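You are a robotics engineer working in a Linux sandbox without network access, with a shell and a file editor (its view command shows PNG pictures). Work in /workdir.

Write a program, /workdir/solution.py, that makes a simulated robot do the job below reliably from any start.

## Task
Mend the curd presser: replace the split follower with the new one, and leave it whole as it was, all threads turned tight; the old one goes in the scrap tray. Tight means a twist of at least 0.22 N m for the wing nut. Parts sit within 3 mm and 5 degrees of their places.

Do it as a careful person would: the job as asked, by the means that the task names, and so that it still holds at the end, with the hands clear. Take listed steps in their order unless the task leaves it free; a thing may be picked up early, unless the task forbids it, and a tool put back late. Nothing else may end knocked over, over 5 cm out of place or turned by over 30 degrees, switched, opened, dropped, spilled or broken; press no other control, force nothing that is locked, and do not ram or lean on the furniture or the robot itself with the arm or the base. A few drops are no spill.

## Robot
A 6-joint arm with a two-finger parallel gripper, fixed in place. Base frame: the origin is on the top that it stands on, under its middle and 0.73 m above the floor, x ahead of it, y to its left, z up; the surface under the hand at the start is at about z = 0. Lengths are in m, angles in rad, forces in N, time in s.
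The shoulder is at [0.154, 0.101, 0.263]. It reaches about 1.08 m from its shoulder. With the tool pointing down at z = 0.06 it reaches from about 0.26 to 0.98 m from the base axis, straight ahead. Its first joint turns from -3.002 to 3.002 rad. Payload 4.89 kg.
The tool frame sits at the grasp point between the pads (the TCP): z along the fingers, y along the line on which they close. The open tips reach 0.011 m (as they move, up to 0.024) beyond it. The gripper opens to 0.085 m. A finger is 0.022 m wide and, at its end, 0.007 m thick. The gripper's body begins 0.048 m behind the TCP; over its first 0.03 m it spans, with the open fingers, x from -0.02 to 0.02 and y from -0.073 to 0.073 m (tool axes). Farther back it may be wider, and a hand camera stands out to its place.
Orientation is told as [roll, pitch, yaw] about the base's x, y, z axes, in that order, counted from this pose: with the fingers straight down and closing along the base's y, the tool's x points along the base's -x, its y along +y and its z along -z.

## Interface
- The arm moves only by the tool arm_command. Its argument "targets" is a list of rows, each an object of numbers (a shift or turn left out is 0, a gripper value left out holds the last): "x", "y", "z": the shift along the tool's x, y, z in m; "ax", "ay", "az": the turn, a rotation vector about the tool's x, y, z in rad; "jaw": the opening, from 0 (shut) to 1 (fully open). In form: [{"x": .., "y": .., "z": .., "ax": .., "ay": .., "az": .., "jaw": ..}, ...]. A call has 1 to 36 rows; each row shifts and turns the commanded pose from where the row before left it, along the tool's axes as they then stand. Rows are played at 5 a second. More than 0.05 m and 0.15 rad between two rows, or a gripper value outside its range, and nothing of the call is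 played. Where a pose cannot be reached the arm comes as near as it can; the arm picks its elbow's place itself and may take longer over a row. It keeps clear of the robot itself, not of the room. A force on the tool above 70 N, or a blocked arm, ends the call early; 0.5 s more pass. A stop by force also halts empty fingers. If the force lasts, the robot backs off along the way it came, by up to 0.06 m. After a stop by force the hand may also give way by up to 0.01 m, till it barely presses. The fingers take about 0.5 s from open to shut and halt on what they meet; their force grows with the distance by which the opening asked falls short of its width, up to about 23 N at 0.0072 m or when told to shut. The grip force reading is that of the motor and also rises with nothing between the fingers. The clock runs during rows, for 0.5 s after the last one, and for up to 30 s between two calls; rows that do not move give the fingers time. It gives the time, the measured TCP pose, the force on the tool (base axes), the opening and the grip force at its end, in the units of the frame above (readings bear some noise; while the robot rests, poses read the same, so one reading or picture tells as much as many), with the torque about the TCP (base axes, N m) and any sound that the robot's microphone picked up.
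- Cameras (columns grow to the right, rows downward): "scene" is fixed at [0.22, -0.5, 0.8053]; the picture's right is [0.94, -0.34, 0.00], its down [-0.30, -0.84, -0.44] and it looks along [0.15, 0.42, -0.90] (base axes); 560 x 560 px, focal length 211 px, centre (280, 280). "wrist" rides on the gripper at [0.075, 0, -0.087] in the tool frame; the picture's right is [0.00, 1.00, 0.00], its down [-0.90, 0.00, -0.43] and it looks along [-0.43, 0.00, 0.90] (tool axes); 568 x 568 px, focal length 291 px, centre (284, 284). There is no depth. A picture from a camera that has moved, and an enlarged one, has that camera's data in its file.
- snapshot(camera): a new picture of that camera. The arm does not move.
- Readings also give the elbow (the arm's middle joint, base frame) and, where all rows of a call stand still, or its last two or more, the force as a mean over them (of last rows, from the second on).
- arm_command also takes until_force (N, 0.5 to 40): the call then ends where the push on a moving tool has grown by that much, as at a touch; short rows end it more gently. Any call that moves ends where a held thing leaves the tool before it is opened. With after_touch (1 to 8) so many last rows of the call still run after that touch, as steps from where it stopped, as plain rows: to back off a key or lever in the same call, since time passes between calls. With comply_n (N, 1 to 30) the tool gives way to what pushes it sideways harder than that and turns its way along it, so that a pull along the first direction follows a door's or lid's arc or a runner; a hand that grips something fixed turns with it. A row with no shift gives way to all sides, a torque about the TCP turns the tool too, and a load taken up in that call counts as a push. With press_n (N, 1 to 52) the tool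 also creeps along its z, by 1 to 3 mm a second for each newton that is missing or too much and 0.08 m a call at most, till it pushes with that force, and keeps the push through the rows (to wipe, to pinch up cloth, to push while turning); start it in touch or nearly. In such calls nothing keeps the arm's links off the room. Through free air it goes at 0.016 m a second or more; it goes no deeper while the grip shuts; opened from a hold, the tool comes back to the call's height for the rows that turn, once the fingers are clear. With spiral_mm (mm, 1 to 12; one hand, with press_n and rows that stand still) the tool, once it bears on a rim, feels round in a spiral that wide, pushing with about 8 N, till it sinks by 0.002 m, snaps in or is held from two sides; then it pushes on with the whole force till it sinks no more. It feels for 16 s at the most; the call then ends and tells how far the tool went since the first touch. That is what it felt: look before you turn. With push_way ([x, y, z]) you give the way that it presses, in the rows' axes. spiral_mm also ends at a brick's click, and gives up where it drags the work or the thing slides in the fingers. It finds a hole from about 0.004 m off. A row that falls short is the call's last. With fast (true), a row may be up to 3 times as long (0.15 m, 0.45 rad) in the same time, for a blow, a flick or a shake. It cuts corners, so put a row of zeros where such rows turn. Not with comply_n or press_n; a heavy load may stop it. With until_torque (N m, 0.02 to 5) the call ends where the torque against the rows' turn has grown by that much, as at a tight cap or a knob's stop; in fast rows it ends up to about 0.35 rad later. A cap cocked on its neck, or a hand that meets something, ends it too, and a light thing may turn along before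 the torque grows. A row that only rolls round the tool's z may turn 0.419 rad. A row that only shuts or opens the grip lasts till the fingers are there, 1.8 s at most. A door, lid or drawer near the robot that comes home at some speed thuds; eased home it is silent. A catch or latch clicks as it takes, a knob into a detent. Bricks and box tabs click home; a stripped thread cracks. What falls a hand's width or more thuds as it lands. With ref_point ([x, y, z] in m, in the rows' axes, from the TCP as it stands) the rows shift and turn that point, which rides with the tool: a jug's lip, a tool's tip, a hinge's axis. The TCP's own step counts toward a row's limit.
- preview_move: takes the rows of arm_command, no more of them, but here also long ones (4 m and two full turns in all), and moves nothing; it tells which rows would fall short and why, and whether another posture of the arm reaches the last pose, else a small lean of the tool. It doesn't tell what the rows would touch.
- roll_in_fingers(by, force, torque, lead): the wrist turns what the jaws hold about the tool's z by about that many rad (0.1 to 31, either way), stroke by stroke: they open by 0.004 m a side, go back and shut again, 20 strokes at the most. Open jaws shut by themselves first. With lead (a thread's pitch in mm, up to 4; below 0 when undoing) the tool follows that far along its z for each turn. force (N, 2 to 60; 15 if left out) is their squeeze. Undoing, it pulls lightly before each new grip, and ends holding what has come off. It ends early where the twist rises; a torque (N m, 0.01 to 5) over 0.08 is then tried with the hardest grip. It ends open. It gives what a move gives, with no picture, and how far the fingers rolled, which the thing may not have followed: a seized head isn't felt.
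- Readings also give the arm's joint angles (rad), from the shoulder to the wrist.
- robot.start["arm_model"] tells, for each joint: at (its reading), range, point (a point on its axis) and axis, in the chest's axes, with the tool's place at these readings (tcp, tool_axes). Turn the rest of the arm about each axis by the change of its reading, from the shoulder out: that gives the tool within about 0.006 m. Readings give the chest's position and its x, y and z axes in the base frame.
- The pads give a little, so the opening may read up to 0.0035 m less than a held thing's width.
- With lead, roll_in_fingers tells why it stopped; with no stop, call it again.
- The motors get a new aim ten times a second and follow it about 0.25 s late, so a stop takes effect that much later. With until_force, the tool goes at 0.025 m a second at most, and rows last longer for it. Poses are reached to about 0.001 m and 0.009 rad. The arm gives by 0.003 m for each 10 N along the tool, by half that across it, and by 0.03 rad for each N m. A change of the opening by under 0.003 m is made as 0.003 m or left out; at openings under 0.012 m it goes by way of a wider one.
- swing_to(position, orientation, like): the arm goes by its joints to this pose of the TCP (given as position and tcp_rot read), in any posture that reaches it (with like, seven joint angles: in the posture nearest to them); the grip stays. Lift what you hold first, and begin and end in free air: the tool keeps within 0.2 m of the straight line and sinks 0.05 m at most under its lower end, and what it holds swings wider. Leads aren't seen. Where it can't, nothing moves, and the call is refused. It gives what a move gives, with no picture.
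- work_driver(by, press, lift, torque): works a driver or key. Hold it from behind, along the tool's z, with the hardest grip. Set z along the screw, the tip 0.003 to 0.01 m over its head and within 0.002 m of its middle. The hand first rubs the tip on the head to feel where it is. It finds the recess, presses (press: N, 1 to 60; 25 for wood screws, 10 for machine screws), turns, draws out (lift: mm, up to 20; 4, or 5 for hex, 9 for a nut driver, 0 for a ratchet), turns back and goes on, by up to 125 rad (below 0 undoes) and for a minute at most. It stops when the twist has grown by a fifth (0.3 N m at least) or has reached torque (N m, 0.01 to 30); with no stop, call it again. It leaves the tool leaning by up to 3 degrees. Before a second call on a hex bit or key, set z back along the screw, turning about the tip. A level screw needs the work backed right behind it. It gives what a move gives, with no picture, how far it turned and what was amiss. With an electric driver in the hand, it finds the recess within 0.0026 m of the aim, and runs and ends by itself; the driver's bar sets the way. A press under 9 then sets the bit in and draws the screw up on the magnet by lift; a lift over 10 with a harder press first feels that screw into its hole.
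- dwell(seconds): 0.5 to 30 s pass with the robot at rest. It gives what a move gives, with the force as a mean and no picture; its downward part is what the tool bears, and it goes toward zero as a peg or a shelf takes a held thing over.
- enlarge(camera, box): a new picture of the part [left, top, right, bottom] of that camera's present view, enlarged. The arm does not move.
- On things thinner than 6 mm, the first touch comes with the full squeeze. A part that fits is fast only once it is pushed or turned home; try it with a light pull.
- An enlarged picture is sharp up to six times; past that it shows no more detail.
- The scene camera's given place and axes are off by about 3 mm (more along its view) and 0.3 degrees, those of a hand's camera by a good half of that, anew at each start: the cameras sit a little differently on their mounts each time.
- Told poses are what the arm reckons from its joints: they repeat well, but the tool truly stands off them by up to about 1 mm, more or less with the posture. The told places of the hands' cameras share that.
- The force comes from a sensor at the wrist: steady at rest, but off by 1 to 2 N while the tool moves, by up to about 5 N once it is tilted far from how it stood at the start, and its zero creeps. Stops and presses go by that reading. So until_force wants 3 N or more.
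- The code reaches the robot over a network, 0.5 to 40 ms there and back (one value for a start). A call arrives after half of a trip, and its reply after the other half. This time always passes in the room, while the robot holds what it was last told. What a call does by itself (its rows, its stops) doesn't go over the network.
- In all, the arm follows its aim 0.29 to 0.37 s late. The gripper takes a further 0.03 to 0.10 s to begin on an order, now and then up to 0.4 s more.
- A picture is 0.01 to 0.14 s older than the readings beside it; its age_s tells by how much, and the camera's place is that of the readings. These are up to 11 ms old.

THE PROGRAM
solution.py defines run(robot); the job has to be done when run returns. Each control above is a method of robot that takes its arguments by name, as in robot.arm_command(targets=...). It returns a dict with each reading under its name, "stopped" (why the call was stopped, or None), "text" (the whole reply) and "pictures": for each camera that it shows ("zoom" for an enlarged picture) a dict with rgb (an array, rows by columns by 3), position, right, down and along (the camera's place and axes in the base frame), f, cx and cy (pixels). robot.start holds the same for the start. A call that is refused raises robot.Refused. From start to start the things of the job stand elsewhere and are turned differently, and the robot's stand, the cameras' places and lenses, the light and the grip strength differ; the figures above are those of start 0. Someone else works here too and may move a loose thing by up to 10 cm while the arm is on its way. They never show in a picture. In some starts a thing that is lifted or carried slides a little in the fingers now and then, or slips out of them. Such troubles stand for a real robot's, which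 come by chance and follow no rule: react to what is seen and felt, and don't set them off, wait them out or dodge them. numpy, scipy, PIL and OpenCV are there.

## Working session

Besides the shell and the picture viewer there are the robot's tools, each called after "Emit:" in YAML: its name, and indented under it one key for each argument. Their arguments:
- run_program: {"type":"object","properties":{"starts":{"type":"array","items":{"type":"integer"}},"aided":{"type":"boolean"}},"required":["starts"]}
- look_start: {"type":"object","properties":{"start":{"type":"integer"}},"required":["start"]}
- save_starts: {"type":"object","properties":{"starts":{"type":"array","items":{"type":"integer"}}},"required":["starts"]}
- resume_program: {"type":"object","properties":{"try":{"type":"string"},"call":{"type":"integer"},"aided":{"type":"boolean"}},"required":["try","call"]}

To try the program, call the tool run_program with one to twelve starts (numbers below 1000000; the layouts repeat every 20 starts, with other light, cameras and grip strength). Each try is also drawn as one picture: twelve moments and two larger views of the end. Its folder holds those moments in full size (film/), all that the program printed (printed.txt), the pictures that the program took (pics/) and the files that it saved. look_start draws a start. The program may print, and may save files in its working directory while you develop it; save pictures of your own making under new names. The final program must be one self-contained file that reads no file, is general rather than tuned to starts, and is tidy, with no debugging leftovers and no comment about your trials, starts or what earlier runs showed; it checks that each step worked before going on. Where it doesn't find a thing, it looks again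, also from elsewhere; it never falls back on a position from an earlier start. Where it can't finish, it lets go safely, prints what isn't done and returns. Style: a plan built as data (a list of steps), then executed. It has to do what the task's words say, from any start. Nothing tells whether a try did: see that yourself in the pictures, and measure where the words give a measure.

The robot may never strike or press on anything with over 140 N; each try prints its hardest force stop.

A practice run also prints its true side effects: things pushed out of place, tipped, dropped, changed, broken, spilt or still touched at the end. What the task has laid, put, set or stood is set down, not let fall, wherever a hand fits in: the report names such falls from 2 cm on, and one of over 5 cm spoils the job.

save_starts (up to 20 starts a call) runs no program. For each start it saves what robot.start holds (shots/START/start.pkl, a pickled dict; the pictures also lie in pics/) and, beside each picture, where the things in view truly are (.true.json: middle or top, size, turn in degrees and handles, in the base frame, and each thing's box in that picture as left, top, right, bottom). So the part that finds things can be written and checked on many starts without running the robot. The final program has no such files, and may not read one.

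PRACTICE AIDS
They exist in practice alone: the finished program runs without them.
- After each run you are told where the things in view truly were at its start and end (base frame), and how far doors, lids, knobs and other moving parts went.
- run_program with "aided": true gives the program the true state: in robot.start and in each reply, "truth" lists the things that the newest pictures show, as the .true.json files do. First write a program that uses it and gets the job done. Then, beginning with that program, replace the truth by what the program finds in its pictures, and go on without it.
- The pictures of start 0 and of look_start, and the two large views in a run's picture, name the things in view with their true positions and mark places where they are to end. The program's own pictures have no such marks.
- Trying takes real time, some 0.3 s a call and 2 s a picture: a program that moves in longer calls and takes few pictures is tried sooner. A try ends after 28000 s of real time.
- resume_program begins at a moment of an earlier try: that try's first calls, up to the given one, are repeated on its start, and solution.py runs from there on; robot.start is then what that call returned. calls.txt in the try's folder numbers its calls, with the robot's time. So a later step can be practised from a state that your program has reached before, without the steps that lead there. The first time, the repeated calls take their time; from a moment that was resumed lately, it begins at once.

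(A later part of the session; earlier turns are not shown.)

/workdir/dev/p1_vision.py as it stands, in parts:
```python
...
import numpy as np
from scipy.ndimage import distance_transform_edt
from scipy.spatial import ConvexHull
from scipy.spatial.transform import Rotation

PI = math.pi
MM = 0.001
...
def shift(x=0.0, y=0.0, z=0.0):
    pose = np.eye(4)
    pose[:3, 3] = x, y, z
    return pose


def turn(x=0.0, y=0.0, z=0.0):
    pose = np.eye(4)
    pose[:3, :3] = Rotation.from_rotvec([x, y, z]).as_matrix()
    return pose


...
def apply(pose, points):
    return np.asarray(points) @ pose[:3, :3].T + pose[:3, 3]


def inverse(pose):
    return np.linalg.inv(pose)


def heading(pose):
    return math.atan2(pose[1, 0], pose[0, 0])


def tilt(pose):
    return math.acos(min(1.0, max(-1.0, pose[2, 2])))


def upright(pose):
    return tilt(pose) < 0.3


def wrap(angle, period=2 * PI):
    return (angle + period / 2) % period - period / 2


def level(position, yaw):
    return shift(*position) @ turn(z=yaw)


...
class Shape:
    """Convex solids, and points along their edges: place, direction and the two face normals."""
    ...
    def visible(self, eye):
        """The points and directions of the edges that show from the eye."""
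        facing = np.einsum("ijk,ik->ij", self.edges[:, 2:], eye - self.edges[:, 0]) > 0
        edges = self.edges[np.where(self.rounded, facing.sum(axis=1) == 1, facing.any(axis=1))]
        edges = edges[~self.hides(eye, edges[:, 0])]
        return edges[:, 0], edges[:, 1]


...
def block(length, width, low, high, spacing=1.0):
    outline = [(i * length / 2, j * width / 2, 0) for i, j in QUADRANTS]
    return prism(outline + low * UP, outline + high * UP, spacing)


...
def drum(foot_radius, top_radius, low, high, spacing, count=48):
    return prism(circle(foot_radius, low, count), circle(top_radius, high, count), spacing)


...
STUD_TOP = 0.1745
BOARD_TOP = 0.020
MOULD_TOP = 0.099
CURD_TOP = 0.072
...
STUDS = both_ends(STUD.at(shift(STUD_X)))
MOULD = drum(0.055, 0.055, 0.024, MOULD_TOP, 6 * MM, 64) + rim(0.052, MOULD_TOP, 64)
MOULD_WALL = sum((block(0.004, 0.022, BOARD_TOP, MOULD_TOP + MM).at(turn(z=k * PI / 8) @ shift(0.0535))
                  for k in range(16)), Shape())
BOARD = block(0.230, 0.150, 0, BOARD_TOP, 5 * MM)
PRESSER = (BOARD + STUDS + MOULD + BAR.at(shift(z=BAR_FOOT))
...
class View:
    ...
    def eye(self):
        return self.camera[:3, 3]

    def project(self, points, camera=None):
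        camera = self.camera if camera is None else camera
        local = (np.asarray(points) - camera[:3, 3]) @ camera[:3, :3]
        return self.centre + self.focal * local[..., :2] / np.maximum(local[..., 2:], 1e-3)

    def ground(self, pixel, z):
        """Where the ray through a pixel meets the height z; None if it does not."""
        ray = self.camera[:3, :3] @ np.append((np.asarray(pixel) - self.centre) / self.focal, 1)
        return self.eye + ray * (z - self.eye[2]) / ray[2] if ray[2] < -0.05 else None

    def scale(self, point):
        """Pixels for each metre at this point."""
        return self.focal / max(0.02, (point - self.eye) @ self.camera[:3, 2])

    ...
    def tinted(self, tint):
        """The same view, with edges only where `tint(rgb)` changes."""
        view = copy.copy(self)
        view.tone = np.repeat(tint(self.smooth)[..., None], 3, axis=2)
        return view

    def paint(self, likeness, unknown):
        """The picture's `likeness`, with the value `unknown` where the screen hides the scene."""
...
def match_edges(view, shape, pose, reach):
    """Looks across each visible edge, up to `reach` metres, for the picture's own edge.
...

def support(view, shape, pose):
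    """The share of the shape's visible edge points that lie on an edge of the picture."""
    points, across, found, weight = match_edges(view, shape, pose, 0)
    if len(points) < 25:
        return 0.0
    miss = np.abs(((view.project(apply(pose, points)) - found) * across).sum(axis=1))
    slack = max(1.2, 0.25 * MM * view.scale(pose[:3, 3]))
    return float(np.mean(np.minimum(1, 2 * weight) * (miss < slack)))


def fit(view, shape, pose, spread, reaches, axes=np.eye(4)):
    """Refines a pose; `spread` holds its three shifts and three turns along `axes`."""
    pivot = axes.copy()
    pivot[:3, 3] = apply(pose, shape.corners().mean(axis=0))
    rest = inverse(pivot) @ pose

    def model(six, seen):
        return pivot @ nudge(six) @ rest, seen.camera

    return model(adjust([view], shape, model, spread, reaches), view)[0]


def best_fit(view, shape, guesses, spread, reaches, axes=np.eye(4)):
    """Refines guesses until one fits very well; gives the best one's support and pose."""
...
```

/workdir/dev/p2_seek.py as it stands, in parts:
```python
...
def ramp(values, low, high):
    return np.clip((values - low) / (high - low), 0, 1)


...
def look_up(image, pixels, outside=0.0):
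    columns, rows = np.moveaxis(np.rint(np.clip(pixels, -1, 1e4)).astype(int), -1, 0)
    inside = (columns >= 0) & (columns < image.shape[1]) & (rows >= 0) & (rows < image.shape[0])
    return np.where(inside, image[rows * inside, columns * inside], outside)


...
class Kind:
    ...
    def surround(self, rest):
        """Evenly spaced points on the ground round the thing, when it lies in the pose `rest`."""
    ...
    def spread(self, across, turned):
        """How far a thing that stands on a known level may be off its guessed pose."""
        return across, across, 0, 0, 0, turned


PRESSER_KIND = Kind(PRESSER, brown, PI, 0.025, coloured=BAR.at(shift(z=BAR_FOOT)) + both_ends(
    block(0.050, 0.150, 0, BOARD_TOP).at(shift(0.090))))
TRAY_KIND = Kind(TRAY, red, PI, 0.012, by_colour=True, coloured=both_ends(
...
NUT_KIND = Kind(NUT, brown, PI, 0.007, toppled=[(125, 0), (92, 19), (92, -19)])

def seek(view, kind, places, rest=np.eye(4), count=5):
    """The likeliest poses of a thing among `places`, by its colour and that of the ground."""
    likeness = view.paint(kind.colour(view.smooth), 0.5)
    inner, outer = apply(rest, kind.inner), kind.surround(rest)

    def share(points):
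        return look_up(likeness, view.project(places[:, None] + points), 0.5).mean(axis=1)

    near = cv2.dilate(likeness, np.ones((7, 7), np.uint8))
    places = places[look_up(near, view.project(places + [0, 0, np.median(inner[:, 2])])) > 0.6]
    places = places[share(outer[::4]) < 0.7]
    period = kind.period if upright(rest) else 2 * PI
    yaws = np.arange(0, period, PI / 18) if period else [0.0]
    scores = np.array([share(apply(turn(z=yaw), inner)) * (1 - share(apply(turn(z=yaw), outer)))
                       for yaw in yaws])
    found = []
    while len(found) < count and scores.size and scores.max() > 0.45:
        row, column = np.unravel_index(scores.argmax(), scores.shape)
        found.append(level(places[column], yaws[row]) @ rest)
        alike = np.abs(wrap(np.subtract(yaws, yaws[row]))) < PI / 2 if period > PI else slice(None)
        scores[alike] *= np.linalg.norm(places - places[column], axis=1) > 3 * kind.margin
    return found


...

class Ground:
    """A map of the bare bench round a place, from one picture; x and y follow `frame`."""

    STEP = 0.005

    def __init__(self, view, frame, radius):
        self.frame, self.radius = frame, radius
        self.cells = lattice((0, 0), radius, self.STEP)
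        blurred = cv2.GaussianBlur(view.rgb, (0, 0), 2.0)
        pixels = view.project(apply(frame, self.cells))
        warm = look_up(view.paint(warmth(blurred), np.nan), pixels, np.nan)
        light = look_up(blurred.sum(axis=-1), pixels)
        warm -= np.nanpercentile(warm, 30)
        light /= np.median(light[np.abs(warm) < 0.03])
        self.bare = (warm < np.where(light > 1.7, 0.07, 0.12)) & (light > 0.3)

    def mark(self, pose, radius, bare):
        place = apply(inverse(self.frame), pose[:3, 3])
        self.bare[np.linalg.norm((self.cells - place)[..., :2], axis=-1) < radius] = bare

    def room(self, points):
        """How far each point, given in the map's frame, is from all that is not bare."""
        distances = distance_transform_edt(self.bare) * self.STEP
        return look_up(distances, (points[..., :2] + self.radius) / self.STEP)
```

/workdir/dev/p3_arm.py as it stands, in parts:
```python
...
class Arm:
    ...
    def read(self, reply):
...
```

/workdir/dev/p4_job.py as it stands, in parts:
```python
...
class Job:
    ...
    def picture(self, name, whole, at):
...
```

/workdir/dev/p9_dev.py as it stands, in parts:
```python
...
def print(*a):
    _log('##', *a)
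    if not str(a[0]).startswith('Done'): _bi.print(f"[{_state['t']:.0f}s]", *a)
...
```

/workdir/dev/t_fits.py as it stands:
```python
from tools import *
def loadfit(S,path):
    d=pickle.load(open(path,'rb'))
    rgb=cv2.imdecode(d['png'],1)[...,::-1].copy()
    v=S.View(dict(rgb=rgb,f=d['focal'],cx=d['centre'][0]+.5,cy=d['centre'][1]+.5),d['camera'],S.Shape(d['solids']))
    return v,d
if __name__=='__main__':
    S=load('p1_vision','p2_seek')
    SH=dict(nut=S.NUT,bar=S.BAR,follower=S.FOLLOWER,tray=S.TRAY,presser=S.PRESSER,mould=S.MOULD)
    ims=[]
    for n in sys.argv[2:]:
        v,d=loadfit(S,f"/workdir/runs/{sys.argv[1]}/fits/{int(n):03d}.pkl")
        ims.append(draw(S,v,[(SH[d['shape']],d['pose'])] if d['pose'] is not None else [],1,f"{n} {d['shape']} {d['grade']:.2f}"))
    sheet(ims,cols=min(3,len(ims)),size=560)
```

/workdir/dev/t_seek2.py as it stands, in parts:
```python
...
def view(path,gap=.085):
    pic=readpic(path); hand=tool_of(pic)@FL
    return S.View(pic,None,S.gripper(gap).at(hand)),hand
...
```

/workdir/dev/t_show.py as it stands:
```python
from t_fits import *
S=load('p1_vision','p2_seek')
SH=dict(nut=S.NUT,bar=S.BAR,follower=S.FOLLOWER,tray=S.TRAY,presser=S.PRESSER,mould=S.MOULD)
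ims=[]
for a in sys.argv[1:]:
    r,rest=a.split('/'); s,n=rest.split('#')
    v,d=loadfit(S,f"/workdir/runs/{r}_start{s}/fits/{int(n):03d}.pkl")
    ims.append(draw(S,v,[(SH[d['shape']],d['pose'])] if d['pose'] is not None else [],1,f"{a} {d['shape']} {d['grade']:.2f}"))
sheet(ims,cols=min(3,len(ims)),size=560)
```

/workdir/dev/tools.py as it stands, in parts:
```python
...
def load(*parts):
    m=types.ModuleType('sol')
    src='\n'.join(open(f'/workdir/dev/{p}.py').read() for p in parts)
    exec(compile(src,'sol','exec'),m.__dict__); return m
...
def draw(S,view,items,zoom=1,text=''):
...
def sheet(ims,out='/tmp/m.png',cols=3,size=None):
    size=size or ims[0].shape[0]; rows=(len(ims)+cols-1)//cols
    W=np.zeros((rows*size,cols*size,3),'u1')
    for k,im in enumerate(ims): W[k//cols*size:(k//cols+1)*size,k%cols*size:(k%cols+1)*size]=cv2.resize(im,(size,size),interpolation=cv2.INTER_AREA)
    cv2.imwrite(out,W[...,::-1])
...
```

View /tmp/m1.png

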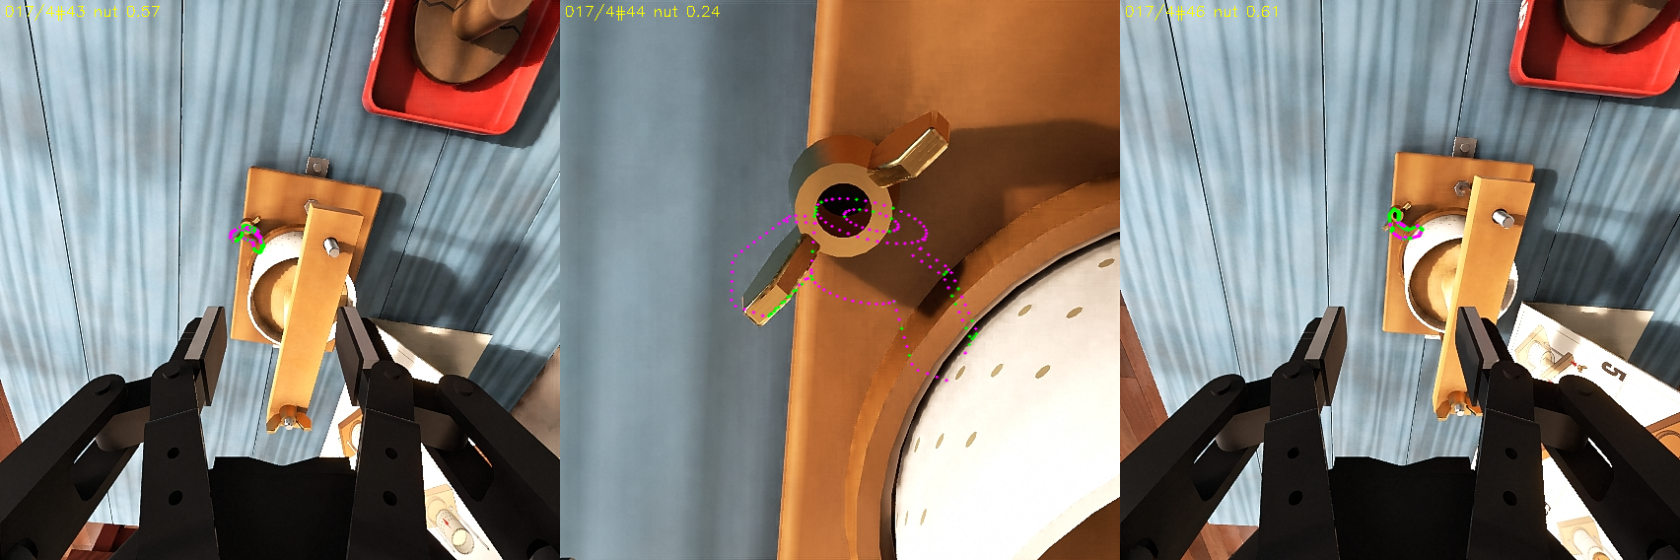

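```bash
cd /workdir && python3 - <<'EOF'
p='dev/p1_vision.py'; s=open(p).read()
s=s.replace("BOARD_TOP = 0.020\n","BOARD_TOP = 0.024\nBOARD_EDGE = 0.020       # the height at which its rounded edge shows\n")
s=s.replace("drum(0.055, 0.055, 0.024, MOULD_TOP","drum(0.055, 0.055, BOARD_TOP, MOULD_TOP")
s=s.replace("BOARD = block(0.230, 0.150, 0, BOARD_TOP, 5 * MM)","BOARD = block(0.230, 0.150, 0, BOARD_EDGE, 5 * MM)")
open(p,'w').write(s)

p='dev/p2_seek.py'; s=open(p).read()
s=s.replace("block(0.050, 0.150, 0, BOARD_TOP)","block(0.050, 0.150, 0, BOARD_EDGE)")
old=s[s.index('def seek(view, kind'):s.index('class Ground:')]
new='''def best_places(kind, places, rest, score, least, count):
    """The poses among `places` with the highest `score(turned rest)`, well apart from each other."""
    period = kind.period if upright(rest) else 2 * PI
    yaws = np.arange(0, period, PI / 18) if period else [0.0]
    scores = np.array([score(turn(z=yaw)) for yaw in yaws])
    found = []
    while len(found) < count and scores.size and scores.max() > least:
        row, column = np.unravel_index(scores.argmax(), scores.shape)
        found.append(level(places[column], yaws[row]) @ rest)
        alike = np.abs(wrap(np.subtract(yaws, yaws[row]))) < PI / 2 if period > PI else slice(None)
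        scores[alike] *= np.linalg.norm(places - places[column], axis=1) > 3 * kind.margin
    return found


def seek(view, kind, places, rest=np.eye(4), count=5):
    """The likeliest poses of a thing among `places`, by its colour and that of the ground."""
    likeness = view.paint(kind.colour(view.smooth), 0.5)
    inner, outer = apply(rest, kind.inner), kind.surround(rest)

    def share(points):
        return look_up(likeness, view.project(places[:, None] + points), 0.5).mean(axis=1)

    def score(turned):
        return share(apply(turned, inner)) * (1 - share(apply(turned, outer)))

    near = cv2.dilate(likeness, np.ones((7, 7), np.uint8))
    places = places[look_up(near, view.project(places + [0, 0, np.median(inner[:, 2])])) > 0.6]
    places = places[share(outer[::4]) < 0.7]
    return best_places(kind, places, rest, score, 0.45, count)


def seek_edges(view, kind, places, rest, count=2):
    """The likeliest poses of a thing among a few `places`, by its edges alone."""
    middle = places.mean(axis=0)
    across, down = (cv2.Sobel(view.tone, cv2.CV_32F, *order) / 8 for order in ((1, 0), (0, 1)))
    field = ((down - 1j * across) ** 2).sum(axis=2)      # its angle is twice the edge's
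    field *= view.paint(ramp(np.abs(field) ** 0.5, 0.015, 0.05), 0) / (np.abs(field) + 1e-9)
    field = gaussian_filter(field, kind.margin / 7 * view.scale(middle))

    def score(turned):
        pose = shift(*middle) @ turned @ rest
        points, ways = kind.shape.visible(apply(inverse(pose), view.eye))
        points, ways = (each[::len(each) // 60 + 1] for each in (points, ways))
        ways = view.project(apply(pose, points + MM * ways)) - view.project(apply(pose, points))
        found = look_up(field, view.project(places[:, None] + apply(turned @ rest, points)))
        return (found * np.exp(-2j * np.arctan2(ways[:, 1], ways[:, 0]))).real.mean(axis=1)

    return best_places(kind, places, rest, score, 0.02, count)


def sight(view, kind, places, taken=()):
    """A thing's support and pose among `places`, but not at a `taken` pose."""
    seekers = [seek, seek_edges] if len(places) < 5000 else [seek]
    guesses = (pose for seeker in seekers for rest in kind.rests
               for pose in seeker(view, kind, places, rest)
               if all(np.linalg.norm((pose - other)[:3, 3]) > 0.018 for other in taken))
    return best_fit(view.tinted(kind.colour) if kind.by_colour else view, kind.shape, guesses,
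                    kind.spread(kind.margin, 0.2), kind.margin * np.array([0.6, 0.4, 0.2, 0.1]))


'''
s=s.replace(old,new)
open(p,'w').write(s)
p='dev/p1_vision.py'; s=open(p).read()
s=s.replace("from scipy.ndimage import distance_transform_edt","from scipy.ndimage import distance_transform_edt, gaussian_filter")
open(p,'w').write(s)
EOF
cat > dev/t_edges.py <<'EOF'
from t_fits import *
S=load('p1_vision','p2_seek')
ims=[]
for run,n,c,z,rad in [('017_start4',44,(.236,-.472),.024,.025),('017_start4',43,(.24,-.47),.024,.07),('017_start4',46,(.24,-.47),.024,.07),('014_start5',45,(.157,-.531),0,.025),('014_start5',44,(.157,-.531),0,.07),('017_start4',42,(.14,-.51),0,.025)]:
    v,d=loadfit(S,f"/workdir/runs/{run}/fits/{n:03d}.pkl")
    P=S.NUT_KIND.places(c,rad); P[:,2]=z
    t=time.time()
    bp=S.best_places
    def spy(kind,places,rest,score,least,count):
        f=bp(kind,places,rest,score,least,count)
        out=[]
        for p in f:
            yaw=S.heading(p@S.inverse(rest)); k=np.argmin(np.linalg.norm(places-(p@S.inverse(rest))[:3,3],axis=1))
            q=S.fit(v,S.NUT,p,S.NUT_KIND.spread(.007,.2),.007*np.array([.6,.4,.2,.1]))
            out.append(f"{score(S.turn(z=yaw))[k]:.3f}@{p[0,3]*1e3:.0f},{p[1,3]*1e3:.0f},y{math.degrees(yaw):.0f}->s{S.support(v,S.NUT,q):.2f}")
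        print('    tilt',round(math.degrees(S.tilt(rest))),out)
        return f
    S.best_places=spy
    print(run,n,len(P))
    G=[p for r in S.NUT_KIND.rests for p in S.seek_edges(v,S.NUT_KIND,P,r)]
    S.best_places=bp
    t=time.time(); g,p=S.sight(v,S.NUT_KIND,P)
    print('  ',round(g,2),p[:3,3]*1e3,Rotation.from_matrix(p[:3,:3]).as_euler('ZYX',degrees=True),round(time.time()-t,1),'s')
    ims.append(draw(S,v,[(S.NUT,p)]))
sheet(ims,cols=3,size=450)
EOF
cd dev && python3 t_edges.py
```

```text
017_start4 44 484
    tilt 0 ['0.227@232,-469,y50->s0.91', '0.169@230,-497,y90->s0.22']
    tilt 125 ['0.121@251,-462,y-70->s0.21', '0.115@233,-451,y40->s0.22']
    tilt 92 ['0.245@227,-448,y90->s0.51', '0.224@227,-497,y90->s0.53']
    tilt 92 ['0.246@227,-448,y90->s0.55', '0.232@227,-447,y-80->s0.27']
   0.91 [ 231.62 -468.56   24.  ] [50.16  0.    0.  ] 1.0 s
017_start4 43 3721
    tilt 0 ['0.428@221,-447,y90->s0.45', '0.400@266,-535,y60->s0.51']
    tilt 125 ['0.375@286,-457,y-160->s0.50', '0.346@286,-499,y-160->s0.39']
    tilt 92 ['0.503@249,-539,y80->s0.45', '0.484@301,-495,y-100->s0.40']
    tilt 92 ['0.473@301,-492,y-100->s0.41', '0.440@230,-403,y50->s0.50']
   0.62 [ 227.95 -500.55   33.03] [ 77.93 -19.    92.  ] 2.8 s
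017_start4 46 3721
    tilt 0 ['0.403@221,-400,y100->s0.54', '0.390@221,-423,y100->s0.52']
    tilt 125 ['0.352@311,-480,y-70->s0.43', '0.323@237,-456,y150->s0.48']
    tilt 92 ['0.517@226,-440,y90->s0.68', '0.516@256,-539,y80->s0.51']
    tilt 92 ['0.454@304,-472,y-50->s0.38', '0.430@228,-416,y90->s0.41']
   0.68 [ 225.19 -440.86   33.03] [89.52 19.   92.  ] 2.5 s
014_start5 45 484
    tilt 0 ['0.102@148,-526,y100->s0.24', '0.086@146,-547,y30->s0.22']
    tilt 125 ['0.224@149,-527,y50->s0.91', '0.122@142,-513,y-80->s0.28']
    tilt 92 ['0.129@153,-531,y140->s0.26', '0.114@155,-520,y-100->s0.36']
    tilt 92 ['0.113@142,-523,y70->s0.23', '0.105@169,-520,y-80->s0.17']
   0.91 [ 148.31 -527.17   13.6 ] [ 51.19   0.   125.  ] 0.3 s
014_start5 44 3721
    tilt 0 ['0.454@220,-599,y90->s0.48', '0.436@220,-564,y90->s0.48']
    tilt 125 ['0.564@148,-527,y50->s0.93', '0.350@167,-536,y-120->s0.46']
    tilt 92 ['0.474@143,-499,y100->s0.58', '0.473@145,-572,y100->s0.25']
    tilt 92 ['0.464@227,-489,y-90->s0.35', '0.455@227,-517,y-90->s0.49']
   0.93 [ 147.63 -526.76   13.6 ] [ 51.27   0.   125.  ] 0.2 s
017_start4 42 484
    tilt 0 ['0.162@131,-519,y90->s0.90', '0.140@152,-505,y50->s0.25']
    tilt 125 ['0.135@137,-491,y-40->s0.35', '0.119@137,-531,y-40->s0.21']
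    tilt 92 ['0.198@145,-521,y90->s0.33', '0.197@145,-500,y90->s0.50']
    tilt 92 ['0.240@157,-509,y-90->s0.41', '0.213@145,-534,y-80->s0.23']
   0.9 [ 130.7  -520.02    0.  ] [90.16  0.    0.  ] 0.8 s
```

```bash
cd /workdir && python3 - <<'EOF'
p='dev/p1_vision.py'; s=open(p).read()
old=s[s.index('def support(view, shape, pose):'):s.index('def fit(view, shape')]
new='''def support(view, shape, pose):
    """The share of the shape's visible edges that lie on an edge of the picture."""
    points, across, found, weight = match_edges(view, shape, pose, 0)
    if len(points) < 25:
        return 0.0
    pixels, scale = view.project(apply(pose, points)), view.scale(pose[:3, 3])
    miss = np.abs(((pixels - found) * across).sum(axis=1))
    crowding = (cdist(pixels, pixels) < MM * scale).sum(axis=1)
    good = np.minimum(1, 2 * weight) * (miss < max(1.2, 0.25 * MM * scale))
    return float(np.average(good, weights=1 / crowding))


'''
s=s.replace(old,new)
s=s.replace("from scipy.spatial import ConvexHull\n","from scipy.spatial import ConvexHull\nfrom scipy.spatial.distance import cdist\n")
open(p,'w').write(s)
p='dev/p2_seek.py'; s=open(p).read()
old=s[s.index('        pose = shift(*middle) @ turned @ rest'):s.index('def sight(')]
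new='''        pose = shift(*middle) @ turned @ rest
        points, ways = kind.shape.visible(apply(inverse(pose), view.eye))
        pixels = view.project(apply(pose, points))
        _, few = np.unique(pixels // (2.5 * blur), axis=0, return_index=True)
        ways = view.project(apply(pose, points + MM * ways))[few] - pixels[few]
        ways = np.exp(2j * np.arctan2(ways[:, 1], ways[:, 0]))
        found = look_up(field, view.project(places[:, None] + apply(turned @ rest, points[few])))
        lengthwise = (ways / ways.sum()).real > 0
        return np.minimum(*((found / ways).real @ group / max(1, group.sum())
                            for group in (lengthwise, ~lengthwise)))

    return best_places(kind, places, rest, score, 0.02, count)


'''
s=s.replace(old,new)
s=s.replace("    field = gaussian_filter(field, kind.margin / 7 * view.scale(middle))\n","    blur = kind.margin / 7 * view.scale(middle)\n    field = gaussian_filter(field, blur)\n")
open(p,'w').write(s)
EOF
cd dev && python3 t_edges.py
cat > t_supp.py <<'EOF'
from t_fits import *
S=load('p1_vision','p2_seek')
SH=dict(nut=S.NUT,bar=S.BAR,follower=S.FOLLOWER,presser=S.PRESSER,mould=S.MOULD)
import collections
R=collections.defaultdict(list)
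for f in sorted(glob.glob(f'/workdir/runs/{sys.argv[1]}*/fits/*.pkl')):
    v,d=loadfit(S,f)
    if d['pose'] is None or d['shape'] not in SH: continue
    R[d['shape'],d['who']].append((round(d['grade'],2),round(S.support(v,SH[d['shape']],d['pose']),2)))
for k,x in R.items():
    x.sort(); print(k,len(x),'median',np.median(x,axis=0),'lowest',x[:(16 if k[0]=='nut' and 'search' in k[1] else 6)])
EOF
python3 t_supp.py 017
```

```text
017_start4 44 484
    tilt 0 ['0.219@232,-469,y60->s0.95', '0.069@220,-495,y60->s0.12']
    tilt 125 ['0.121@233,-451,y40->s0.22', '0.082@240,-454,y-80->s0.23']
    tilt 92 ['0.118@246,-457,y40->s0.26', '0.104@220,-481,y50->s0.23']
    tilt 92 ['0.096@230,-471,y160->s0.23', '0.093@236,-491,y150->s0.28']
   0.95 [ 231.62 -468.56   24.  ] [50.16  0.    0.  ] 0.8 s
017_start4 43 3721
    tilt 0 ['0.426@233,-468,y50->s0.88', '0.256@296,-435,y20->s0.50']
    tilt 125 ['0.301@219,-455,y130->s0.44', '0.294@290,-458,y-140->s0.57']
    tilt 92 ['0.438@230,-402,y50->s0.50', '0.335@298,-461,y-110->s0.58']
    tilt 92 ['0.430@230,-403,y50->s0.41', '0.356@281,-461,y-10->s0.46']
   0.88 [ 232.09 -468.78   24.  ] [50.46  0.    0.  ] 1.2 s
017_start4 46 3721
    tilt 0 ['0.424@231,-470,y50->s0.88', '0.260@235,-493,y120->s0.44']
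    tilt 125 ['0.295@313,-477,y-70->s0.47', '0.263@231,-469,y20->s0.64']
    tilt 92 ['0.400@310,-486,y-90->s0.48', '0.366@227,-408,y60->s0.51']
    tilt 92 ['0.356@299,-469,y-30->s0.58', '0.353@233,-402,y40->s0.39']
   0.88 [ 232.06 -469.17   24.  ] [49.31  0.    0.  ] 1.1 s
014_start5 45 484
    tilt 0 ['0.070@165,-526,y0->s0.14', '0.067@148,-540,y80->s0.23']
    tilt 125 ['0.209@149,-527,y50->s0.89', '0.068@144,-521,y-70->s0.26']
    tilt 92 ['0.108@149,-532,y40->s0.31', '0.077@141,-515,y80->s0.28']
    tilt 92 ['0.096@145,-520,y60->s0.19', '0.072@157,-533,y170->s0.26']
   0.89 [ 148.31 -527.17   13.6 ] [ 51.19   0.   125.  ] 0.2 s
014_start5 44 3721
    tilt 0 ['0.341@166,-522,y60->s0.49', '0.322@148,-543,y60->s0.55']
    tilt 125 ['0.479@148,-527,y50->s0.93', '0.275@160,-513,y160->s0.46']
    tilt 92 ['0.471@142,-523,y60->s0.63', '0.328@169,-514,y-40->s0.51']
    tilt 92 ['0.414@142,-525,y60->s0.73', '0.294@171,-517,y-70->s0.52']
   0.93 [ 147.63 -526.76   13.6 ] [ 51.27   0.   125.  ] 0.2 s
017_start4 42 484
    tilt 0 ['0.103@155,-505,y70->s0.28', '0.088@131,-519,y110->s0.58']
    tilt 125 ['0.089@137,-505,y40->s0.25', '0.088@154,-534,y170->s0.32']
    tilt 92 ['0.088@137,-522,y120->s0.27', '0.077@136,-500,y20->s0.27']
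    tilt 92 ['0.084@144,-527,y-60->s0.19', '0.081@148,-521,y70->s0.24']
   0.58 [ 130.71 -520.09    0.  ] [102.74   0.     0.  ] 1.4 s
('presser', 'measure_presser.sight.best_fit') 8 median [0.69 0.7 ] lowest [(0.59, 0.6), (0.61, 0.6), (0.62, 0.64), (0.63, 0.65), (0.74, 0.75), (0.76, 0.78)]
('follower', 'search.sight.best_fit') 28 median [0.82 0.81] lowest [(0.29, 0.3), (0.63, 0.62), (0.64, 0.63), (0.64, 0.64), (0.65, 0.65), (0.67, 0.66)]
('nut', 'view_nut.view_at.best_fit') 124 median [0.96 0.97] lowest [(0.61, 0.6), (0.89, 0.88), (0.89, 0.9), (0.9, 0.87), (0.9, 0.89), (0.9, 0.9)]
('nut', 'approach.view_at.best_fit') 35 median [0.95 0.96] lowest [(0.0, 0.0), (0.11, 0.1), (0.22, 0.17), (0.24, 0.17), (0.27, 0.27), (0.29, 0.32)]
('nut', 'lower.check_hold.best_fit') 28 median [0.98 0.99] lowest [(0.93, 0.9), (0.94, 0.93), (0.94, 0.95), (0.95, 0.95), (0.97, 0.97), (0.97, 0.97)]
('nut', 'carry.view_at.best_fit') 28 median [0.95 0.97] lowest [(0.86, 0.84), (0.89, 0.88), (0.9, 0.91), (0.93, 0.95), (0.93, 0.96), (0.94, 0.96)]
('bar', 'approach.view_at.best_fit') 15 median [0.9 0.9] lowest [(0.41, 0.41), (0.84, 0.84), (0.85, 0.85), (0.85, 0.85), (0.87, 0.87), (0.9, 0.9)]
('bar', 'lower.check_hold.best_fit') 15 median [0.91 0.91] lowest [(0.85, 0.85), (0.86, 0.86), (0.89, 0.89), (0.89, 0.89), (0.89, 0.89), (0.9, 0.9)]
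('bar', 'carry.view_at.best_fit') 14 median [0.89 0.89] lowest [(0.77, 0.77), (0.86, 0.86), (0.87, 0.87), (0.87, 0.87), (0.88, 0.88), (0.88, 0.88)]
('follower', 'approach.view_at.best_fit') 15 median [0.66 0.66] lowest [(0.02, 0.02), (0.59, 0.58), (0.59, 0.59), (0.64, 0.63), (0.65, 0.65), (0.65, 0.66)]
('follower', 'lower.check_hold.best_fit') 14 median [0.77 0.77] lowest [(0.66, 0.65), (0.72, 0.72), (0.74, 0.74), (0.74, 0.74), (0.75, 0.75), (0.76, 0.76)]
('follower', 'carry.view_at.best_fit') 14 median [0.69 0.68] lowest [(0.56, 0.57), (0.6, 0.61), (0.62, 0.62), (0.62, 0.62), (0.63, 0.63), (0.64, 0.64)]
('mould', 'install.mould.best_fit') 7 median [0.78 0.78] lowest [(0.72, 0.72), (0.74, 0.74), (0.76, 0.76), (0.78, 0.78), (0.8, 0.8), (0.82, 0.82)]
('bar', 'search.sight.best_fit') 10 median [0.78 0.78] lowest [(0.18, 0.18), (0.4, 0.38), (0.76, 0.76), (0.76, 0.76), (0.78, 0.78), (0.78, 0.78)]
('nut', 'search.sight.best_fit') 27 median [0.74 0.64] lowest [(0.19, 0.13), (0.23, 0.18), (0.24, 0.2), (0.27, 0.18), (0.46, 0.37), (0.46, 0.37), (0.49, 0.41), (0.51, 0.34), (0.57, 0.52), (0.57, 0.54), (0.58, 0.53), (0.61, 0.62), (0.72, 0.64), (0.74, 0.59), (0.75, 0.72), (0.76, 0.66)]
('bar', 'inspect.view_at.best_fit') 5 median [0.81 0.81] lowest [(0.77, 0.77), (0.81, 0.81), (0.81, 0.81), (0.83, 0.83), (0.85, 0.85)]
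```

```bash
cd /workdir && grep -H "FIT.* follower" runs/017*/log.txt | awk '{for(i=1;i<=NF;i++) if($i ~ /^s0\./ && substr($i,2)+0<0.635) print}' | sed 's/runs\///; s/\/log.txt://' | cut -c1-150; grep -H -E "FIT.* (bar|nut view_nut)" runs/017*/log.txt | awk '{for(i=1;i<=NF;i++) if($i ~ /^s0\./ && substr($i,2)+0<0.7) print}' | sed 's/runs\///; s/\/log.txt://' | cut -c1-150
```

```text
017_start1   FIT24 follower carry.view_at.best_fit s0.62 of1 (355.6 -198.7 4.0 y87.1 p0.0 r0.0)  TRUE [356, -199] z4 y-90.0 t0
017_start1   FIT31 follower carry.view_at.best_fit s0.63 of1 (249.2 -470.4 72.0 y-106.5 p0.0 r0.0)  TRUE [250, -471] z72 y164.0 t0
017_start10   FIT21 follower approach.view_at.best_fit s0.59 of1 (250.0 -520.3 72.0 y-90.0 p0.0 r0.0)  TRUE [250, -520] z72 y-90.0 t0
017_start11   FIT28 follower approach.view_at.best_fit s0.02 of1 (247.0 -660.5 0.0 y1.0 p0.0 r0.0)  TRUE [176, -628] z0 y-61.0 t0
017_start11   FIT30 follower search.sight.best_fit s0.29 of3 (224.2 -645.1 49.2 y-152.7 p0.0 r121.0)  TRUE [176, -628] z0 y-61.0 t0
017_start3   FIT31 follower carry.view_at.best_fit s0.60 of1 (249.7 -420.7 72.0 y-105.1 p0.0 r0.0)  TRUE [250, -421] z72 y120.0 t0
017_start4   FIT21 follower approach.view_at.best_fit s0.59 of1 (300.3 -519.6 72.0 y-93.8 p0.0 r0.0)  TRUE [300, -520] z72 y-90.0 t0
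017_start4   FIT30 follower carry.view_at.best_fit s0.56 of1 (300.2 -520.2 72.0 y-88.2 p0.0 r0.0)  TRUE [300, -520] z72 y-23.0 t0
017_start8   FIT29 follower search.sight.best_fit s0.63 of5 (295.7 -768.4 0.0 y-2.5 p0.0 r0.0)  TRUE [296, -768] z0 y-22.0 t0
017_start8   FIT31 follower carry.view_at.best_fit s0.62 of1 (300.6 -520.4 72.0 y-80.2 p0.0 r0.0)  TRUE [301, -520] z72 y-51.0 t0
017_start10   FIT6 nut view_nut.view_at.best_fit s0.61 of10 (250.1 -435.5 156.2 y-17.3 p0.0 r0.0)  TRUE [250, -435] z156 y-26.0 t0
017_start3   FIT33 bar approach.view_at.best_fit s0.41 of1 (76.8 -709.6 0.0 y90.1 p0.0 r0.0)  TRUE [42, -675] z0 y-90.0 t0
017_start3   FIT34 bar search.sight.best_fit s0.18 of1 (57.9 -694.3 0.0 y77.8 p0.0 r0.0)  TRUE [42, -675] z0 y-90.0 t0
017_start3   FIT35 bar search.sight.best_fit s0.40 of2 (52.7 -676.0 0.0 y83.4 p0.0 r0.0)  TRUE [42, -675] z0 y-90.0 t0
```

```bash
cd /workdir/dev && python3 t_show.py 017/4#30 017/10#21 017/1#24 017/8#29 017/10#6 017/3#31 && cp /tmp/m.png /tmp/m1.png; grep -B3 -A16 "FIT6 " ../runs/017_start10/log.txt | cut -c1-170
```

```text
29 t46.0 unscrew.spin.jaws n1 p 250.6 -435.5 182.1 r -2 -4 -2 j7 -1.45 F[-0.3, 0.3, 0.2] Tz0.01 g50.8  
30 t47.1 view_at.look.pause n0 p 250.6 -435.5 182.1 r -2 -4 -2 j7 -1.45 F[-0.4, 0.3, 0.1] Tz0.0 g50.8  
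31 enlarge view_at.look.picture 
   FIT6 nut view_nut.view_at.best_fit s0.61 of10 (250.1 -435.5 156.2 y-17.3 p0.0 r0.0)  TRUE [250, -435] z156 y-26.0 t0
32 t50.0 spin.wind_back.roll n9 p 250.7 -435.7 182.0 r -3 0 2840 j7 2.00 F[-0.1, 0.3, 0.1] Tz0.0 g50.8  
33 t51.5 unscrew.spin n2 p 250.5 -435.8 182.4 r -1 0 2841 j7 2.00 F[-0.4, -0.3, 0.8] Tz0.01 g17.6  
34 t53.9 unscrew.spin.roll n9 p 250.5 -435.5 182.8 r 0 -2 126 j7 -1.57 F[-0.3, 1.1, -0.1] Tz-0.02 g16.8  
35 t55.0 unscrew.spin.jaws n1 p 250.5 -435.5 182.8 r 0 -2 126 j7 -1.57 F[-0.2, 0.1, -0.3] Tz0.02 g50.8  
36 t57.3 spin.wind_back.roll n8 p 250.6 -435.5 182.7 r 0 3 -3016 j7 1.57 F[0.0, 0.2, -0.2] Tz0.0 g50.8  
37 t58.5 unscrew.spin n2 p 250.6 -435.5 182.9 r 0 3 -3016 j7 1.57 F[0.0, 0.3, 0.5] Tz0.02 g16.8  
38 t60.8 unscrew.spin.roll n8 p 249.6 -435.7 183.4 r -4 7 131 j7 -1.57 F[-4.5, 0.6, 0.3] Tz-0.03 g16.8  
39 t62.3 unscrew.spin.jaws n1 p 249.6 -435.7 183.4 r -1 5 136 j7 -1.58 F[0.0, 0.1, -0.4] Tz0.0 g50.8  
40 t64.6 spin.wind_back.roll n8 p 250.9 -435.7 183.3 r 0 -2 -3012 j7 1.57 F[0.1, 0.2, -0.2] Tz0.0 g50.8  
41 t65.4 spin.settle.move n1 p 250.9 -435.6 183.3 r 0 -2 -3009 j7 1.57 F[-0.1, 0.0, 0.0] Tz0.0 g50.8  
42 t66.7 unscrew.spin n2 p 250.9 -435.6 183.5 r 0 -2 -3011 j7 1.57 F[0.0, 0.5, 0.4] Tz-0.01 g16.8  
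43 t69.0 unscrew.spin.roll n8 p 249.3 -435.7 183.9 r -3 0 133 j7 -1.58 F[-4.8, 1.1, 0.3] Tz-0.04 g16.8  
44 t70.5 unscrew.spin.jaws n1 p 249.3 -435.7 183.9 r -3 0 136 j7 -1.58 F[0.1, 0.2, 0.0] Tz0.0 g50.8  
45 t72.7 spin.wind_back.roll n8 p 250.9 -436.1 183.5 r -2 2 -3009 j7 1.57 F[0.0, 0.0, 0.3] Tz-0.01 g50.8  
46 t73.6 spin.settle.move n1 p 250.9 -436.1 183.4 r -2 2 -3007 j7 1.56 F[-0.1, 0.1, 0.1] Tz-0.01 g50.8  
47 t74.5 spin.settle.move n1 p 250.3 -435.3 184.4 r -2 2 -3007 j7 1.56 F[0.1, 0.1, -0.1] Tz-0.01 g50.8  
```

View /tmp/m1.png

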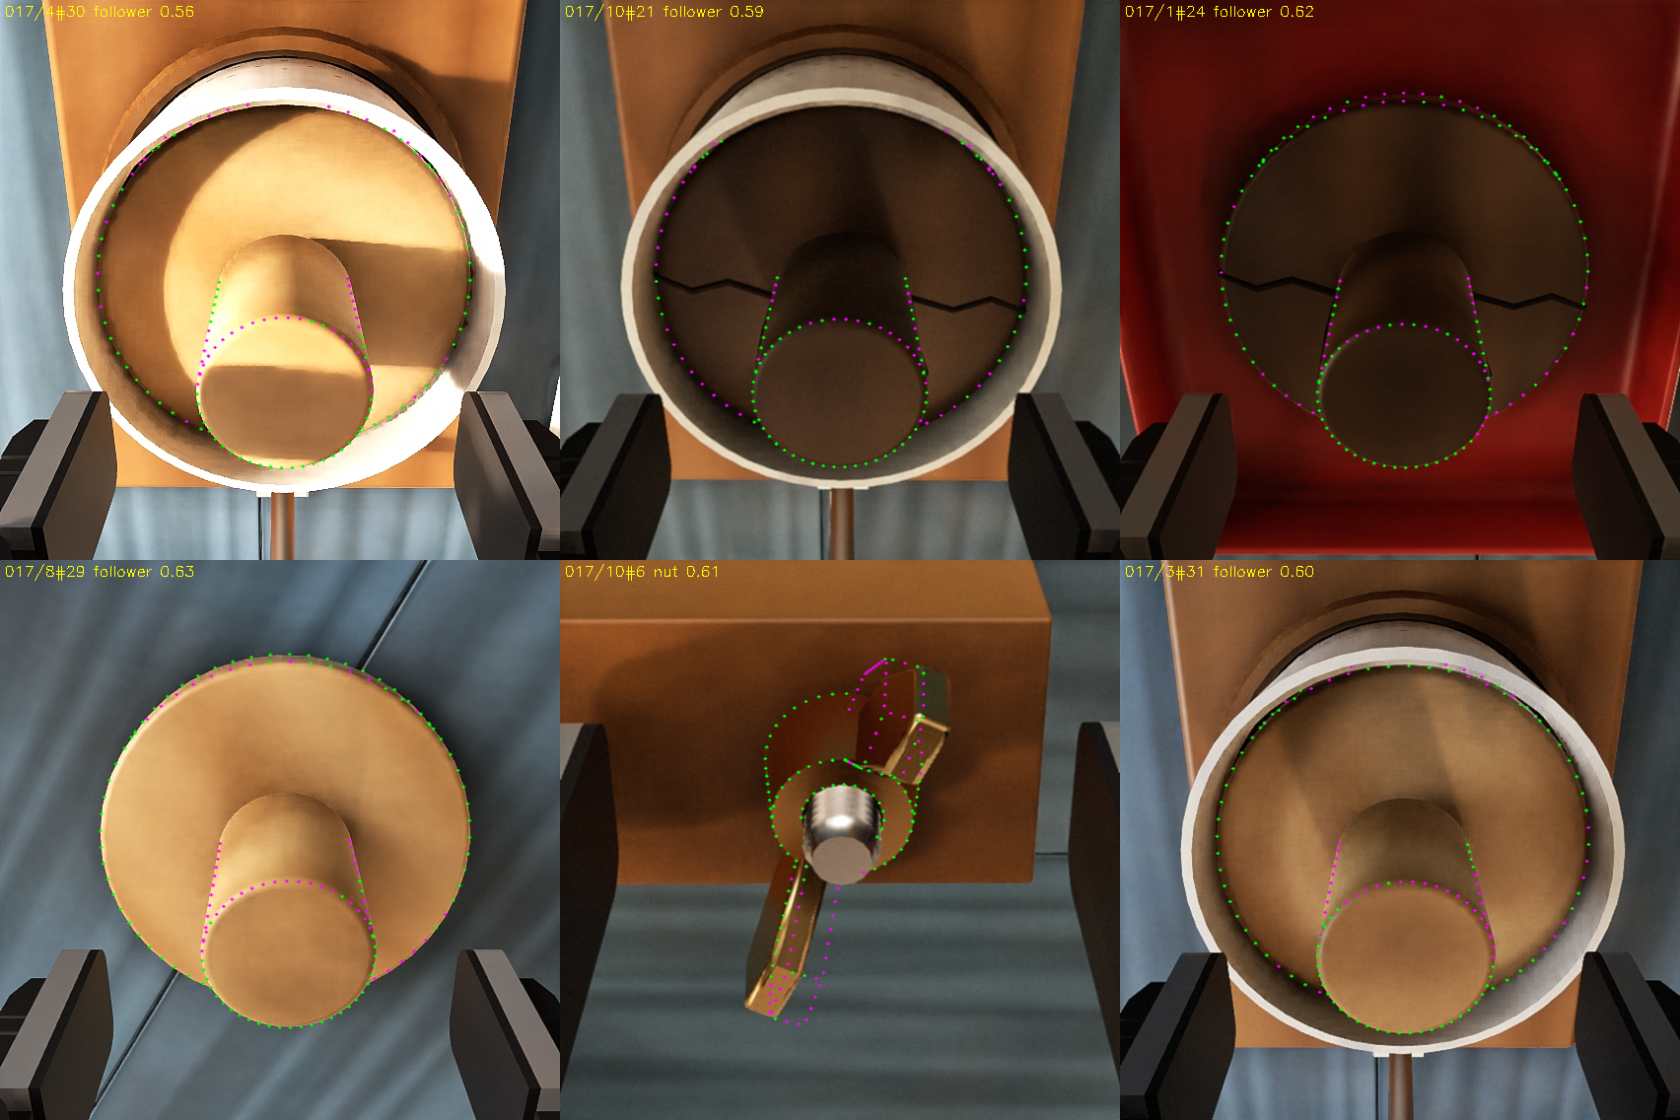

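```bash
cd /workdir/dev && cat > t_fol.py <<'EOF'
from t_fits import *
S=load('p1_vision','p2_seek')
import collections
def outline(s): return S.Shape(s.solids,s.edges,[True]*len(s.edges))
MM=1e-3
disc=S.drum(0.0499,0.0499,0.001,0.0125,5*MM,64); knob=S.drum(0.0176,0.0176,0.012,0.0655,5*MM)
def soft(r,lo,hi,b,count):
    # bevelled drum, outline only
    d=S.drum(r,r,lo,hi-b,5*MM,count); return d
V={'now':S.FOLLOWER,'knobout':disc+outline(knob),'allout':outline(disc+knob),
   'allout2':outline(S.drum(0.0499,0.0499,0.001,0.012,5*MM,64)+S.drum(0.0175,0.0175,0.012,0.065,8*MM)),
   'allout3':outline(S.drum(0.0497,0.0497,0.001,0.0125,5*MM,64)+S.drum(0.0175,0.0175,0.012,0.0655,12*MM))}
R=collections.defaultdict(lambda:collections.defaultdict(list))
for f in sorted(glob.glob('/workdir/runs/017*/fits/*.pkl')):
    d=pickle.load(open(f,'rb'))
    if d['shape']!='follower' or d['grade']<0.5: continue
    v,d=loadfit(S,f)
    key=d['who'].split('.')[0]+'.'+d['who'].split('.')[1]+(' mould' if abs(d['pose'][2,3]-.072)<.001 else '')
    for n,sh in V.items():
        g,p=S.best_fit(v,sh,d['guesses'][:1],d['spread'],d['reaches'],d['axes'])
        R[key][n].append((g,np.linalg.norm((p-d['pose'])[:3,3])*1e3))
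for k in R:
    print(k)
    for n,x in R[k].items():
        x=np.array(x); print('   ',n.ljust(8),len(x),'support min/med',x[:,0].min().round(2),np.median(x[:,0]).round(2),'shift med/max',np.median(x[:,1]).round(2),x[:,1].max().round(2))
EOF
python3 t_fol.py
```

```text
search.sight
    now      27 support min/med 0.62 0.82 shift med/max 0.0 0.0
    knobout  27 support min/med 0.67 0.85 shift med/max 0.07 0.45
    allout   27 support min/med 0.67 0.86 shift med/max 0.17 0.94
    allout2  27 support min/med 0.6 0.83 shift med/max 0.41 2.06
    allout3  27 support min/med 0.63 0.84 shift med/max 0.17 1.05
approach.view_at mould
    now      7 support min/med 0.58 0.66 shift med/max 0.0 0.0
    knobout  7 support min/med 0.59 0.69 shift med/max 0.07 0.28
    allout   7 support min/med 0.55 0.7 shift med/max 0.06 0.24
    allout2  7 support min/med 0.58 0.65 shift med/max 0.65 0.97
    allout3  7 support min/med 0.58 0.72 shift med/max 0.15 0.49
lower.check_hold
    now      14 support min/med 0.56 0.7 shift med/max 1.04 1.96
    knobout  14 support min/med 0.78 0.82 shift med/max 0.2 2.32
    allout   14 support min/med 0.8 0.89 shift med/max 0.11 2.1
    allout2  14 support min/med 0.69 0.76 shift med/max 0.56 2.61
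    allout3  14 support min/med 0.85 0.91 shift med/max 0.54 2.51
carry.view_at
    now      7 support min/med 0.62 0.72 shift med/max 0.0 0.0
    knobout  7 support min/med 0.71 0.75 shift med/max 0.05 0.13
    allout   7 support min/med 0.71 0.77 shift med/max 0.12 0.22
    allout2  7 support min/med 0.61 0.7 shift med/max 0.48 0.63
    allout3  7 support min/med 0.71 0.76 shift med/max 0.1 0.13
approach.view_at
    now      7 support min/med 0.63 0.73 shift med/max 0.0 0.0
    knobout  7 support min/med 0.68 0.76 shift med/max 0.07 0.09
    allout   7 support min/med 0.69 0.8 shift med/max 0.04 0.08
    allout2  7 support min/med 0.57 0.63 shift med/max 0.26 0.33
    allout3  7 support min/med 0.64 0.65 shift med/max 0.1 0.25
carry.view_at mould
    now      7 support min/med 0.57 0.63 shift med/max 0.0 0.0
    knobout  7 support min/med 0.67 0.72 shift med/max 0.06 0.08
    allout   7 support min/med 0.71 0.72 shift med/max 0.04 0.12
    allout2  7 support min/med 0.58 0.62 shift med/max 0.58 0.69
    allout3  7 support min/med 0.56 0.68 shift med/max 0.14 0.22
```

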